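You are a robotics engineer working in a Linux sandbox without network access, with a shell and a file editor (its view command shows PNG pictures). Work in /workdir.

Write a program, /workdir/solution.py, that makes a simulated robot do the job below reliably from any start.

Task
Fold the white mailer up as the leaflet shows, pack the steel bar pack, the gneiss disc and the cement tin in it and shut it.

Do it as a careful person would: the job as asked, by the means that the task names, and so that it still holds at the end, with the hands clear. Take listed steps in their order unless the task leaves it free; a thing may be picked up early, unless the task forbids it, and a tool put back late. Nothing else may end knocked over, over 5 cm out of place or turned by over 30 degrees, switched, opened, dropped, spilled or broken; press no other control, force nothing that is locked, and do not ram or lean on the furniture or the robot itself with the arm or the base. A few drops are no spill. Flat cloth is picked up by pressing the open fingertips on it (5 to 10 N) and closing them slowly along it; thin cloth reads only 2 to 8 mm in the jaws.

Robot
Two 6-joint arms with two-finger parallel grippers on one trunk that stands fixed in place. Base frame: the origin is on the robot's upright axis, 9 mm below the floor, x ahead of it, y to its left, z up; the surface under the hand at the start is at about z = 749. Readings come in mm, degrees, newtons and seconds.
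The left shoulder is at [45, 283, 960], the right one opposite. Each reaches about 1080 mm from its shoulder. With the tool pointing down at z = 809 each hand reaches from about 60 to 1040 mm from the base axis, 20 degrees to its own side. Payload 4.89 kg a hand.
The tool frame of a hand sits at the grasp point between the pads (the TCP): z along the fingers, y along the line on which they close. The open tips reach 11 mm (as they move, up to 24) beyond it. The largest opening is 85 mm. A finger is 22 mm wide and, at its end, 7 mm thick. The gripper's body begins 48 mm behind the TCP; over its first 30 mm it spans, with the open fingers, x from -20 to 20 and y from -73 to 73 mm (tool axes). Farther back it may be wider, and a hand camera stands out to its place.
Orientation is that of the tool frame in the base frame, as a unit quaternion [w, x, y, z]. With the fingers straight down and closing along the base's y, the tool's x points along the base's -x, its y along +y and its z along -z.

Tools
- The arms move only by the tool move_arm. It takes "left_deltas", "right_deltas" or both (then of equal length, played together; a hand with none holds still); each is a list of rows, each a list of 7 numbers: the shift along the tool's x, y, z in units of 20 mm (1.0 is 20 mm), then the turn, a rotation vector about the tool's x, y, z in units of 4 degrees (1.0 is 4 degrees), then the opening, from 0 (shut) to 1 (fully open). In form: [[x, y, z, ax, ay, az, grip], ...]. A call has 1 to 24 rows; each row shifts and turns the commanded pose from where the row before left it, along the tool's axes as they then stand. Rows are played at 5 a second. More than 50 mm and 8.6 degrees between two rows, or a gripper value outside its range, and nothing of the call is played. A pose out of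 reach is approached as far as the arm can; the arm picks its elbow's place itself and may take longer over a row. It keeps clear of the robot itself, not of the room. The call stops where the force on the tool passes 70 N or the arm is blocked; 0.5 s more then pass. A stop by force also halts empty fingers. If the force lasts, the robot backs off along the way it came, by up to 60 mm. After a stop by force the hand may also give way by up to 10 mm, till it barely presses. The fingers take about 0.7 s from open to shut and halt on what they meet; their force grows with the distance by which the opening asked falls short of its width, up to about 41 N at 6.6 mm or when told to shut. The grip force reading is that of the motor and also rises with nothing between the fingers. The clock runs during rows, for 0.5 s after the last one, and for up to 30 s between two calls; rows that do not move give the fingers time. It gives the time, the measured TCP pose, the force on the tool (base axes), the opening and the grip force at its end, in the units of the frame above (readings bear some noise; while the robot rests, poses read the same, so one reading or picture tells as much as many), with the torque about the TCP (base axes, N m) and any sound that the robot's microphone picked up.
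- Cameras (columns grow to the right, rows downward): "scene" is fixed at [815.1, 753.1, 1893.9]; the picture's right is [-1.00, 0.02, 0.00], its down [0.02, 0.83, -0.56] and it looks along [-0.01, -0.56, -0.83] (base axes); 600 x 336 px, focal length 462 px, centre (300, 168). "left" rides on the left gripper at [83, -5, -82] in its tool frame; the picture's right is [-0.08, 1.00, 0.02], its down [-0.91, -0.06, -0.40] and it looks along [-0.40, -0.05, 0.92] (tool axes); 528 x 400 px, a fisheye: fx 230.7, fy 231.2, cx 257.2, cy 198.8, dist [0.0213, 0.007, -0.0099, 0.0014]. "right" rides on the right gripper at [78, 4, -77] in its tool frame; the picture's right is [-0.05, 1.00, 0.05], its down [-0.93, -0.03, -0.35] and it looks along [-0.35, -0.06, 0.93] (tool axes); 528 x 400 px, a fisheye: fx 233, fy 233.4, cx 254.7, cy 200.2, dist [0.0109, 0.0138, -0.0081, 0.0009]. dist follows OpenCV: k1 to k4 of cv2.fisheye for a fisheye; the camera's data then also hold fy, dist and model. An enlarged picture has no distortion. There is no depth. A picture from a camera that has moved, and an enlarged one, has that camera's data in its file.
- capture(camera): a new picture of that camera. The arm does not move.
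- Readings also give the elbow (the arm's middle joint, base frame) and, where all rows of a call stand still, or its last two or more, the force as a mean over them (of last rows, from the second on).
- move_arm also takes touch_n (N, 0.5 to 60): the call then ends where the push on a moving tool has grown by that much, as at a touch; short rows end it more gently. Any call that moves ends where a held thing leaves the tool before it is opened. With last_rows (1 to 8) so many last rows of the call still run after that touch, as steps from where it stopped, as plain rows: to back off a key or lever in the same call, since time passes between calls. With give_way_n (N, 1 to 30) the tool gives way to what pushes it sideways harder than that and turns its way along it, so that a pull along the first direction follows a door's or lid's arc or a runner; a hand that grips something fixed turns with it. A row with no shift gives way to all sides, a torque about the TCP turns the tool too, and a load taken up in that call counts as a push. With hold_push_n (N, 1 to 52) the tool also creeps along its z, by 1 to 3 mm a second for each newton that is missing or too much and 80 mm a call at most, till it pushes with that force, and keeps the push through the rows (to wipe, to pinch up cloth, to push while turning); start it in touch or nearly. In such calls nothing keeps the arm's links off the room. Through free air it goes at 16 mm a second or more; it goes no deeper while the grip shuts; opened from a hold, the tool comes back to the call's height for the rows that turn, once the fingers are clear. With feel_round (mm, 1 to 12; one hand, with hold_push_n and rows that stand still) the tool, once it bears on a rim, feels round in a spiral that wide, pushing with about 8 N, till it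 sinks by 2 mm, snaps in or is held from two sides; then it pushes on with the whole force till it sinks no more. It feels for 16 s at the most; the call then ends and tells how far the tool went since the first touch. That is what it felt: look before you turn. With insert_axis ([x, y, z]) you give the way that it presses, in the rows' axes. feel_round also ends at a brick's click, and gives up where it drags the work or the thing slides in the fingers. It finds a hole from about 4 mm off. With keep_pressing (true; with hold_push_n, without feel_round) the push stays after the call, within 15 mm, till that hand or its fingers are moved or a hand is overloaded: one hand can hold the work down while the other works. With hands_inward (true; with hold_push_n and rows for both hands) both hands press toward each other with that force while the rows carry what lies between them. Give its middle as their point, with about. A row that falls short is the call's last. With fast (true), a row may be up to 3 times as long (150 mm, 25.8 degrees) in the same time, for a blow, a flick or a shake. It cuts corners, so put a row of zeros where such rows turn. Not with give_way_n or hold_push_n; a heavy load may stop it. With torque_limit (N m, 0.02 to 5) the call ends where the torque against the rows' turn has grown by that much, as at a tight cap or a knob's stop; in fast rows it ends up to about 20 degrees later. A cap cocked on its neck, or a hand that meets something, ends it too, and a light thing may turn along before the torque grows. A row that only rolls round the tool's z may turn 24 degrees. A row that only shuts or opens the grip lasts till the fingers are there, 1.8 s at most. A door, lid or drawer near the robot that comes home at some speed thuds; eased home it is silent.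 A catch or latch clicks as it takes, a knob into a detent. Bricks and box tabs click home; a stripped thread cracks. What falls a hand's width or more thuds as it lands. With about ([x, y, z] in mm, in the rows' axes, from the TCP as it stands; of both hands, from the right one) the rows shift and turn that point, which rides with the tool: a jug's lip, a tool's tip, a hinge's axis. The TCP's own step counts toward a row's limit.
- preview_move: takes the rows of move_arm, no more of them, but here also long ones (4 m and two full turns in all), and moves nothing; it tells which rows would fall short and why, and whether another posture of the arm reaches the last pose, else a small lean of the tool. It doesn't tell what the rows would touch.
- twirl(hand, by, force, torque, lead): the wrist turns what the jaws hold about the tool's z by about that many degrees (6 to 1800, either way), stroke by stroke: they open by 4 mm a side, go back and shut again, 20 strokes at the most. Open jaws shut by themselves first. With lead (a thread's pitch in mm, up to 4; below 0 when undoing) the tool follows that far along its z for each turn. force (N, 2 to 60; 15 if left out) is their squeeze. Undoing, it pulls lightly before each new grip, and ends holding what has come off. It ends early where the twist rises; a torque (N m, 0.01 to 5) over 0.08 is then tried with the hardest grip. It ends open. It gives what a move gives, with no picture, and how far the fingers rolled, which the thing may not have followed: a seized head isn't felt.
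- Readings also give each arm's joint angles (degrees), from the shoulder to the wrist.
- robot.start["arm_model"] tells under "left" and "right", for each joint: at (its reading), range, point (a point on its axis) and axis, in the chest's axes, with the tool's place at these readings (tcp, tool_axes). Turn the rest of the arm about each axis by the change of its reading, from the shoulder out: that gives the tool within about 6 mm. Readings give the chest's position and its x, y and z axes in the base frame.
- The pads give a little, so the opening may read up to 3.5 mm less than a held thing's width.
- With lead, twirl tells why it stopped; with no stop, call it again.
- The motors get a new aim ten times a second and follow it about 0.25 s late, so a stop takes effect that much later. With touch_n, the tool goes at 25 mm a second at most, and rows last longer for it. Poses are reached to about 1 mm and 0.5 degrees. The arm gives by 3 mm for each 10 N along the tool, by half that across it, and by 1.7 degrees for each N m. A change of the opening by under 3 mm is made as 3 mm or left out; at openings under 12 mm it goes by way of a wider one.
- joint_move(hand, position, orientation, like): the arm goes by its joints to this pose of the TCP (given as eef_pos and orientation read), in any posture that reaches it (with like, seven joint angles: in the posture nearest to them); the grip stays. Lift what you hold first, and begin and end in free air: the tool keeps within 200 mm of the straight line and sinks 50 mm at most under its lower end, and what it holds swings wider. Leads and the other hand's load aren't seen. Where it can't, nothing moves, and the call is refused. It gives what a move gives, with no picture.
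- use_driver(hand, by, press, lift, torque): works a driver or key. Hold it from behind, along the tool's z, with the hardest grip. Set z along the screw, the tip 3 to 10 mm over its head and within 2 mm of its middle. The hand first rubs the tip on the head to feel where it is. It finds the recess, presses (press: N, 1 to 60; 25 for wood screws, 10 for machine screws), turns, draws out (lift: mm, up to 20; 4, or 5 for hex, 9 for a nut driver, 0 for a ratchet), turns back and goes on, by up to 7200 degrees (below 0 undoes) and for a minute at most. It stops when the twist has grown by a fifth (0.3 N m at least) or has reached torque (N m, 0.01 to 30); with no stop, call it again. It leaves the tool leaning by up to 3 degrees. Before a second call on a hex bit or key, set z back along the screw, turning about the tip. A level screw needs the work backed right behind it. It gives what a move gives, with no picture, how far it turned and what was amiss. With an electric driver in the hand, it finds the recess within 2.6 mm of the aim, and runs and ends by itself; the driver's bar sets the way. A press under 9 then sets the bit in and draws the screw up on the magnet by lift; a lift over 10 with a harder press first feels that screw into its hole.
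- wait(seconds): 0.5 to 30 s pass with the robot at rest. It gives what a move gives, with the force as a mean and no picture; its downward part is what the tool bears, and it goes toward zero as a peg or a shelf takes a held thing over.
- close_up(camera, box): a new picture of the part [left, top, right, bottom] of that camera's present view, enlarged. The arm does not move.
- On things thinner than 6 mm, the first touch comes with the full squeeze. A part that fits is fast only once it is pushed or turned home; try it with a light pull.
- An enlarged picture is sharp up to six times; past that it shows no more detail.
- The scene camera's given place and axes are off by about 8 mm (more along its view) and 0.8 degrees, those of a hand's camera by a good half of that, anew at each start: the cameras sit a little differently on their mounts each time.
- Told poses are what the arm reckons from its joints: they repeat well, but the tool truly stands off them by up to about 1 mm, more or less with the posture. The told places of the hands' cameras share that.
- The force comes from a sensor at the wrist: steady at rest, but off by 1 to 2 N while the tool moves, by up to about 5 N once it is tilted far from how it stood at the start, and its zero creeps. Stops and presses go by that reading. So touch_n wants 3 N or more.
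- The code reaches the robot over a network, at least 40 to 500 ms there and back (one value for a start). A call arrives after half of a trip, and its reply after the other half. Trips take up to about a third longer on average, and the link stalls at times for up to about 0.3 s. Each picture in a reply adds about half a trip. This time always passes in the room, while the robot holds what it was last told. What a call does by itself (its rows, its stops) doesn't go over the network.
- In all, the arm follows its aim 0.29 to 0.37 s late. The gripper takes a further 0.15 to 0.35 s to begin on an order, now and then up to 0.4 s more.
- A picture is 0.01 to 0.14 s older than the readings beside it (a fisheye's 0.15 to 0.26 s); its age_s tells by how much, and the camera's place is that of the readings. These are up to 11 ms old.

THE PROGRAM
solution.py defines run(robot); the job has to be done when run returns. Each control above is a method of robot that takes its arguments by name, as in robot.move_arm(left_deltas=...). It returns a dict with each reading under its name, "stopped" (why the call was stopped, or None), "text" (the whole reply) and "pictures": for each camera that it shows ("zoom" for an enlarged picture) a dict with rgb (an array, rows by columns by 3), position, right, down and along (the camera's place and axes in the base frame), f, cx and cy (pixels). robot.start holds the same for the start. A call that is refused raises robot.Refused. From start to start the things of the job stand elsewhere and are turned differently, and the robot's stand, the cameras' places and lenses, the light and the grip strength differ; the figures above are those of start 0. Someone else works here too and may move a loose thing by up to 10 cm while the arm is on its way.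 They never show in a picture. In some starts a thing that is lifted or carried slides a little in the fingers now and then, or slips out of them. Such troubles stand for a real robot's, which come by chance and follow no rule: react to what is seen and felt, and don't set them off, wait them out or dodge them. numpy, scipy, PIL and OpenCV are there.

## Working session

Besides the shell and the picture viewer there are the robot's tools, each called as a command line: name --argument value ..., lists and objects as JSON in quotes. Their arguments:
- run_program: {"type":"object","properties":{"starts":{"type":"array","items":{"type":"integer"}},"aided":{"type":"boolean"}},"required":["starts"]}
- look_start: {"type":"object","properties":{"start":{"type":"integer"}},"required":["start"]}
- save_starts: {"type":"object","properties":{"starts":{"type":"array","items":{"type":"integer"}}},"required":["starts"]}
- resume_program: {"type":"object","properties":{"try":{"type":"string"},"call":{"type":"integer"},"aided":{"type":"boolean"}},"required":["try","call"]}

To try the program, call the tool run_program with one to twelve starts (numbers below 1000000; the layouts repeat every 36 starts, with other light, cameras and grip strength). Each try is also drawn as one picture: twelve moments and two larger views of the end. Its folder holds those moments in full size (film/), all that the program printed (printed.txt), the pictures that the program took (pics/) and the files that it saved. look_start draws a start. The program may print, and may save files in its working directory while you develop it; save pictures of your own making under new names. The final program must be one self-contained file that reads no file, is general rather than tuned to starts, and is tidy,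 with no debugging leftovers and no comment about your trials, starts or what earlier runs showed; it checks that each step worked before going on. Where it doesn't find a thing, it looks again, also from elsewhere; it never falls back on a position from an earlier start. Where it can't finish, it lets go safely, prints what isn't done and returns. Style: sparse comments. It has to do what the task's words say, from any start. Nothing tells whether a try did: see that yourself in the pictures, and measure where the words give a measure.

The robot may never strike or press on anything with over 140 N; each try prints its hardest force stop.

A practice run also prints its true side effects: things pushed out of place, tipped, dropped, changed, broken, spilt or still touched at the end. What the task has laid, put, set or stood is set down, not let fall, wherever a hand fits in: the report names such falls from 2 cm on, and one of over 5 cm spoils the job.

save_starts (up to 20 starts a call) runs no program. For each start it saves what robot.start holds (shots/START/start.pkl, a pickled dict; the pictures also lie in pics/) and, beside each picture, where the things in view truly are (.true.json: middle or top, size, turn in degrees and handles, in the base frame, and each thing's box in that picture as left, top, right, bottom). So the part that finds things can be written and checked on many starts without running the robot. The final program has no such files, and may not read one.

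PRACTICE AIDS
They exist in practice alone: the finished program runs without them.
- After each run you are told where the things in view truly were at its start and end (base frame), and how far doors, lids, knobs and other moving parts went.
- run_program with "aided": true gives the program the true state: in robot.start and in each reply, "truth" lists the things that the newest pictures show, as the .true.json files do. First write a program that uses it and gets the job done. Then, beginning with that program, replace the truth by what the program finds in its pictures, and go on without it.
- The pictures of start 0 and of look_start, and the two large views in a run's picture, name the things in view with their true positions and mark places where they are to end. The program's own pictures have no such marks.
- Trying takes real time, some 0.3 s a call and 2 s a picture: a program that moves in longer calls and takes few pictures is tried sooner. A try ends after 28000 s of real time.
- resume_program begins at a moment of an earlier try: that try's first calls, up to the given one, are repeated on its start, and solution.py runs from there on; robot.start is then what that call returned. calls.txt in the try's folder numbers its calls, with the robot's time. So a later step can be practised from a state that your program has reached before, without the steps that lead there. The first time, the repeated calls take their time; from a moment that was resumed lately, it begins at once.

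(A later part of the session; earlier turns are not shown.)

```bash
cd /workdir && wc -l src/*.py && cat src/32_table.py
```

```text
   120 src/10_geom.py
   207 src/20_arms.py
   169 src/30_eyes.py
   197 src/32_table.py
   123 src/34_shape.py
    79 src/38_slide.py
   135 src/39_poses.py
   242 src/40_job.py
   140 src/45_carry.py
   168 src/50_fold.py
    92 src/60_pack.py
    91 src/70_lid.py
   109 src/80_run.py
    67 src/clr.py
    90 src/dev.py
    32 src/e1.py
    15 src/exp.py
    15 src/exp_full.py
    15 src/fit_test.py
    64 src/lib0.py
   111 src/mock.py
     7 src/mock_fold.py
     9 src/mock_plan.py
     8 src/mock_rec.py
    46 src/off.py
    13 src/play.py
     1 src/state.py
  2365 total


def flat_blank_distances():
    """Distances from the flat blank, on a grid of 1 mm with the box frame's origin in its middle."""
    outside_blank = np.ones((1001, 1001), np.uint8)
    for panel in PANELS.values():
        cv2.fillPoly(outside_blank, [np.int32(np.round(panel[3])) + 500], 0)
    return cv2.distanceTransform(outside_blank, cv2.DIST_L2, 5)


BLANK_DISTANCES = flat_blank_distances()


def off_blank(blank, points):
    at = np.clip(np.round(apply(np.linalg.inv(blank), points)).astype(int) + 500, 0, 1000)
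    return BLANK_DISTANCES[at[..., 1], at[..., 0]]


def seen_mean(layers):
    """The mean over those views that see a cell; 0 where none does."""
    return np.nansum(layers, 0) / np.maximum(np.isfinite(layers).sum(0), 1)


class Borders:
    """Where, on a grid about a frame, a grey like the card's turns into the green of the table round the blank."""

    def __init__(self, views, blank, around, half, step):
        cells = grid(around, *((-h, h) for h in half), step)
        beside, slopes = np.where(off_blank(blank, cells) > 10, 1, np.nan), [cells[..., :2] * np.nan]
        for view in views:
            samples = greenness(view.colours(apply(blank, [OUTLINE[:, 0] + way * OUTLINE[:, 1] for way in (-12, 12)])))
            if np.isfinite(samples).all(0).sum() > 30:
                card, table = np.nanmedian(samples[0]), np.nanpercentile(samples[1], 70)
                level = np.clip((blurred(greenness(view.colours(cells)), 1) - card) / (table - card), 0.1, 0.9)
                slopes.append(np.stack(np.gradient(level * beside)[::-1], -1))
        slopes = seen_mean(slopes)
        some = slopes.any(-1)
        self.points, self.slopes, self.step = apply(np.linalg.inv(around), cells[some])[:, :2], slopes[some], step

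    def facing(self, inward, span):
        """The nearest strong border with the table at this bearing from it: its strength, its distance and that bearing."""
        normal = vec(cos(inward), sin(inward))
        votes = np.histogram(-self.points @ normal, np.arange(*span, self.step), weights=self.slopes @ normal)[0]
        votes = ndimage.gaussian_filter1d(votes, 2, mode="constant")
        first = np.argmax((votes == ndimage.maximum_filter1d(votes, 21)) & (votes > 0.6 * votes.max()))
        return votes[first], span[0] + self.step * (first + 0.5), inward


class Table:
    """Its frame lies at the right end of the near edge, with x along that edge and y away from the robot."""

    STEP = 5.0

    def __init__(self, views, blank):
        centre = apply(blank, BLANK_MIDDLE)
        borders = Borders(views, blank, frame(centre), (950, 950), self.STEP)
        _, depth, inward = max(borders.facing(a, (30, 450)) for a in np.arange(-70, 30, 0.5))
        right, left = (borders.facing(inward + a, (250, 900))[1] for a in (90, -90))
        self.frame, self.length = flat_frame(*centre, inward - 90) @ frame((right, -depth, 0)), right + left
        self.cells = grid(self.frame, (-self.length, 0), (0, 900), self.STEP)
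        self.room = self.room_from_obstacles(views, blank)

    def room_from_obstacles(self, views, blank):
        """Each cell's distance from the leaflet and from whatever else is large and is not the table's top."""
        beside = off_blank(blank, self.cells) > 12
        bare = []
        for view in views:
            rgb = view.colours(self.cells)
            green, light = blurred(greenness(rgb), 2), blurred(brightness(rgb), 2)
            sample = beside & np.isfinite(green) & (np.arange(len(green)) * self.STEP < 450)[:, None]
            if sample.sum() > 500:
                plain = (green > np.median(green[sample]) - 0.04) & (light < np.median(light[sample]) + 0.35)
                bare.append(np.where(np.isfinite(green), plain, np.nan))
        taken = ndimage.binary_opening(beside & (seen_mean(bare) < 0.3), np.ones((21, 21)))
        return ndimage.distance_transform_edt(~taken) * self.STEP

    def local(self, points):
        return apply(np.linalg.inv(self.frame), points)

    def bears(self, point):
        u, v, _ = self.local(point)
        return min(-u, v) > 12

    def refine_edge(self, views, blank):
        above, u = [view for view in views if self.local(view.told[:3, 3])[1] > 0], self.local(blank[:3, 3])[0]
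        borders = Borders(above, blank, self.frame @ frame(u * X), (420, 35), 1.0)
        strength, depth, inward = max(borders.facing(a, (-20, 21)) for a in np.arange(88, 92, 0.1))
        log("   edge", round(strength), depth, round(inward - 90, 1))
        if strength > 8:
            self.frame = self.frame @ flat_frame(u, 0, 0, inward - 90) @ frame((-u, -depth, 0))


# ---------------------------------------------------------------- the things to pack

PACK, DISC, TIN = "steel bar pack", "gneiss disc", "cement tin"
TINTS = {PACK: (-1, 0, 1), TIN: (1, -1, 0), DISC: (0.7, -1, 0.3)}
LEAST_CONTRAST = {PACK: 0.12, TIN: 0.15, DISC: 0.02}
THING_HEIGHT, TIN_LID_FROM = 18.0, 10.0


class Thing:
    """Its frame lies under its middle, with x along its longer side."""

    def __init__(self, name, place, length, width):
        self.name, self.place, self.length, self.width = name, place, length, width

    @property
    def middle(self):
        return self.place[:3, 3]

    def span(self, camera):
        return self.length if camera % 180 == 90 else self.width

    def grasp(self, camera, lean):
        """The hand's pose in the thing's frame, leaning toward its camera about the line on which it closes."""
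        toward = vec(cos(camera), sin(camera))
        height = 2.5 + 11 * abs(sin(lean))
        return hand_pose((*(height - 10) * sin(lean) * toward, height), lean * toward, camera, self.span(camera))


def likeness(name, view, cells, blank):
    """How much of the thing's colour the cells show. The grey disc is not sought on the card or the other things."""
    rgb = view.colours(cells)
    level = tint(rgb, *TINTS[name])
    if name == DISC:
        for other in (PACK, TIN):
            colour = tint(rgb, *TINTS[other])
            vivid = colour > np.nanmedian(np.r_[colour.ravel(), 0]) + 0.4
            if vivid.any():
                level[ndimage.distance_transform_edt(~vivid) * np.linalg.norm(cells[0, 1] - cells[0, 0]) < 14] = np.nan
        if blank is not None:
            level[off_blank(blank, view.cast(cells, blank[2, 3])) < 7] = np.nan
    return level


def spot_thing(name, views, cells, others, blank=None):
    """The cells, clear of the other things, around which the thing's colour stands out; the best first."""
    step = np.linalg.norm(cells[0, 1] - cells[0, 0])
    radius, label = int((60 if name == PACK else 48) / step), int(13 / step) * 2 + 1
    ring = cv2.circle(np.zeros((2 * radius + 1,) * 2, np.uint8), (radius, radius), radius, 1)
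    total, weights = 0, 0.3
    for view in views:
        level = blurred(likeness(name, view, cells + THING_HEIGHT / 2 * Z, blank), 3 / step)
        seen = cv2.GaussianBlur(np.float32(np.isfinite(level)), (0, 0), 14 / step) > 0.7
        filled = cv2.morphologyEx(np.nan_to_num(level, nan=-9), cv2.MORPH_CLOSE, np.ones((label, label))) + 0 * level
        around = cv2.dilate(np.float32(np.where(seen, np.nan_to_num(blurred(filled, 6 / step), nan=-9), -9)), ring)
        score = np.where(seen & (around > -9), blurred(filled, 12 / step) - around, np.nan)
        weight = np.isfinite(score) * (500 / np.linalg.norm(cells - view.told[:3, 3], axis=-1)) ** 3
        total, weights = total + np.nan_to_num(score) * weight, weights + weight
    score = total / weights
    for other in others:
        score[np.linalg.norm(cells - other.middle, axis=-1) < 42] = 0
    peaks = (score > LEAST_CONTRAST[name]) & (score == ndimage.maximum_filter(score, 2 * radius))
    log("   spot", name, np.sort(score[peaks])[::-1][:3].round(2).tolist())
    return cells[peaks][np.argsort(-score[peaks])][:3]


def measure_thing(name, view, middle, blank=None):
    """Fits the thing's shape to its silhouette near a point. Gives None unless it fits."""
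    cells = grid(frame(middle + THING_HEIGHT / 2 * Z), (-66, 67), (-66, 67), 1.5)
    level = blurred(likeness(name, view, cells, blank), 1)
    radii = np.linalg.norm((cells - middle)[..., :2], axis=-1)
    seen = np.isfinite(level)
    if seen[radii < 28].mean() < 0.75 or not seen[radii > 48].any():
        return None
    low, high = np.median(level[seen & (radii > 48)]), np.percentile(level[seen & (radii < 24)], 70)
    cover = np.clip((level[seen] - low) / max(high - low, 0.02) * 2 - 0.5, 0, 1)
    heights = np.linspace(TIN_LID_FROM * (name == TIN), THING_HEIGHT, 4)
    layers = np.array([view.cast(cells[seen], middle[2] + z) - middle for z in heights])[..., :2]

    def silhouette(p):
        x, y, yaw, length, width = p
        offsets = (layers - (x, y)) @ turn(Z, yaw)[:2, :2]
        if name == PACK:
            return (abs(offsets) - (length / 2, width / 2)).max(-1).min(0)
        return np.linalg.norm(offsets, axis=-1).min(0) - width / 2

    usual = vec(70, 45) if name == PACK else vec(53, 53)
    near = (cells - middle)[seen][(cover > 0.5) & (radii[seen] < 48), :2]
    p = np.r_[0, 0, bearing(np.linalg.eigh(near.T @ near)[1][:, 1]), usual]
    for softness in (3, 1):
        p = least_squares(lambda q: np.r_[0.5 - 0.5 * np.tanh(silhouette(q) / softness) - cover, (q[3:] - usual) * softness ** 2 / 4],
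                          p, max_nfev=20).x
    distance = silhouette(p)
    inner, outer = cover[(distance > -6) & (distance < -1.5)], cover[(distance > 2) & (distance < 7)]
    if not (inner.size and outer.size) or inner.mean() - outer.mean() < 0.45 or abs(p[3:] / usual - 1).max() > 0.25:
        return None
    return Thing(name, flat_frame(*(middle + vec(*p[:2], 0)), p[2] * (name == PACK)), p[3 if name == PACK else 4], p[4])


def find_thing(name, views, cells, others, blank=None):
    for middle in spot_thing(name, views, cells, others, blank):
        for view in sorted(views, key=lambda v: np.linalg.norm(v.told[:3, 3] - middle)):
            thing = measure_thing(name, view, middle, blank)
            if thing:
                return thing
    return None
```

```bash
cd /workdir && cat /tmp/a.py; echo ------; cat /tmp/c.py; echo ------; cat src/off.py; cat build.sh
```

```text
import sys,os; sys.path[:0]=['/workdir/src']
from fit_test import *
from multiprocessing import Pool
TB=pickle.load(open('/workdir/pics/tables.pkl','rb'))
def one(s):
    j=Job(type('R',(),{'start':start(s)})); V=[j.view(j.robot.start,h) for h in HAND]; ok=j.find_blank(V); t=time.time(); T=Table(V,j.box)
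    e=xyyaw(np.linalg.inv(TB[s%36][0].frame)@T.frame)[[0,1,3]]; b=xyyaw(np.linalg.inv(true_box(s))@j.box)
    return '%d: %s %d;'%(s,' '.join('%.0f'%x for x in e),T.length) if abs(e).max()>15 or abs(T.length-1200)>30 else '.'
if __name__=='__main__':
    with Pool(2) as p: print(*p.imap(one,sorted(int(d) for d in os.listdir('/workdir/shots'))))
------
import sys,os; sys.path[:0]=['/workdir/src']
from fit_test import *
from multiprocessing import Pool
TB=pickle.load(open('/workdir/pics/tables.pkl','rb'))
def run_start_views(d,M):
    V=[]
    for h in HAND:
        c=load(f'/workdir/runs/{d}/pics/000_{HAND[h]}.png'); V.append(c)
    return V
def survey_views(d):
    L=looks(d); V=[v for l in L[:3] for v in l['V']]; M={v.side:v.mount for v in V}; S=[]
    for h,c in zip(HAND,run_start_views(d,M)):
        p,_,_,H,_=[w for w in L[0]['views'] if w[1]==h][0]; v=[v for v in V if v.side==h][0]
        told=frame(c['position'],np.column_stack([c[k] for k in('right','down','along')]))
        S.append(View(c,h,M[h],told@np.linalg.inv(v.told)@H,85))
    for v in V: v.mount=M[v.side]
    return L,S+V
def one(d):
    s=int(d.split('start')[1]); L,V=survey_views(d); o=[]; final.log=lambda *a:o.append(a[1]) if 'edge' in a[0] else 0
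    b=calibrate(V,L[0]['box'],8); T=Table(V,b); E=TB[s%36][0].frame
    f=f'/workdir/runs/{d}/state_2.pkl'
    if os.path.exists(f): E=pickle.load(open(f,'rb'))['table']['frame']
    def err(): 
        D=np.linalg.inv(E@frame(-450*X))@T.frame@frame(-450*X); return '[%.0f %.1f %.1f]'%tuple(xyyaw(D)[[0,1,3]])
    e=[err()]; T.refine_edge(V,b); e.append(err())
    S=[l for l in L if l['tag']=='study_blank'][-2:]
    if S:
        st=pickle.load(open(f,'rb')); W=S[0]['V']+S[1]['V']
        for v in W: v.mount=st['mounts'][v.side]
        T.refine_edge(W,st['box']); e.append(err())
    th={}
    for n in TINTS:
        t=find_thing(n,V,T.cells[:135],th.values(),b); e.append('%.0f'%np.linalg.norm(t.middle[:2]-L[2]['T'][n]['centre'][:2]) if t else 'NONE')
        if t: th[n]=t
    return '%d %d %s %s'%(s,T.length,' '.join(e),o)
if __name__=='__main__':
    with Pool(2) as p: print(*p.imap(one,[os.path.basename(d) for d in sorted(glob.glob('/workdir/runs/0[45][470]_start*')) if d[14:17] in('044','047','050') and '82' not in d]),sep='\n')
------
"""offline helpers"""
import numpy as np, json, cv2, glob, pickle
def load(f):
    c=json.load(open(f[:-4]+'.json')); c={k:(np.array(v) if isinstance(v,list) else v) for k,v in c.items()}
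    c['rgb']=cv2.imread(f)[:,:,::-1].copy(); return c
def project(c,P):
    d=np.asarray(P,float)-c['position']; x,y,z=d@c['right'],d@c['down'],d@c['along']
    if c.get('model')=='fisheye':
        r=np.hypot(x,y)+1e-9; t=np.arctan2(r,z); k=c['dist']; s=t*(1+k[0]*t**2+k[1]*t**4+k[2]*t**6+k[3]*t**8)/r
        s=np.where(t<1.25,s,1e3)
    else: s=1/np.maximum(z,1e-3)
    return np.stack([c['cx']+c['f']*x*s,c['cy']+c.get('fy',c['f'])*y*s],-1)
def warp(c,P):
    u=project(c,P).astype(np.float32); return cv2.remap(c['rgb'],u[...,0],u[...,1],cv2.INTER_LINEAR)
def truth(i):
    T={}
    for f in glob.glob(f'/workdir/shots/{i}/pics/*.true.json'):
        for t in json.load(open(f))['things']: T[t['name']]=t
    return T
def start(i): return pickle.load(open(f'/workdir/shots/{i}/start.pkl','rb'))
def true_box(i):
    import final
    m=truth(i)['white mailer']; return final.flat_frame(*m['centre'][:2],m['foot_top_z'][0],m['yaw'])
def start_views(i):
    import final
    s=start(i); a=final.Arms(type('R',(),{'start':s})); return [final.View(s['pictures'][final.HAND[h]],h,np.zeros(6),a.pose(h),a.width(h)) for h in(-1,1)]
def xyyaw(T): return np.r_[T[:3,3],np.degrees(np.arctan2(T[1,0],T[0,0]))]
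def saved_views(d):
    import final
    o,T=pickle.load(open(f'/workdir/runs/{d}/views.pkl','rb')); M={1:np.zeros(6),-1:np.zeros(6)}
    return [(t,final.View(p,s,M[s],H,w)) for t,p,s,H,w in o],T
def show(ims,cols,f='/workdir/pics/m.png'):
    ims=[np.uint8(np.clip(np.nan_to_num(i),0,255)) for i in ims]; ims=[np.dstack([i]*3) if i.ndim==2 else i[...,::-1] for i in ims]
    h=max(i.shape[0] for i in ims); w=max(i.shape[1] for i in ims); ims=[np.pad(i,((0,h-i.shape[0]+2),(0,w-i.shape[1]+2),(0,0))) for i in ims]
    while len(ims)%cols: ims.append(ims[0]*0)
    cv2.imwrite(f,np.vstack([np.hstack(ims[r:r+cols]) for r in range(0,len(ims),cols)]))
def looks(d):
    import final
    f=open(f'/workdir/runs/{d}/looks.pkl','rb'); out=[]
    while True:
        try: L=pickle.load(f)
        except Exception: return out
        L['V']=[final.View({**p,'rgb':cv2.imdecode(p['rgb'],1)},s,m,H,w) for p,s,m,H,w in L['views']]
        if 'white mailer' in L['T']:
            m=L['T']['white mailer']; L['true']=final.flat_frame(*m['centre'][:2],L['box'][2,3] if L['box'] is not None else 0,m['yaw'])
        out.append(L)
#!/bin/bash
cd /workdir; cat src/[1-9]*.py > final.py; if [ "$1" = final ]; then cp final.py solution.py; else cat final.py src/dev.py src/state.py src/exp.py > solution.py; fi; python3 -m py_compile solution.py
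```

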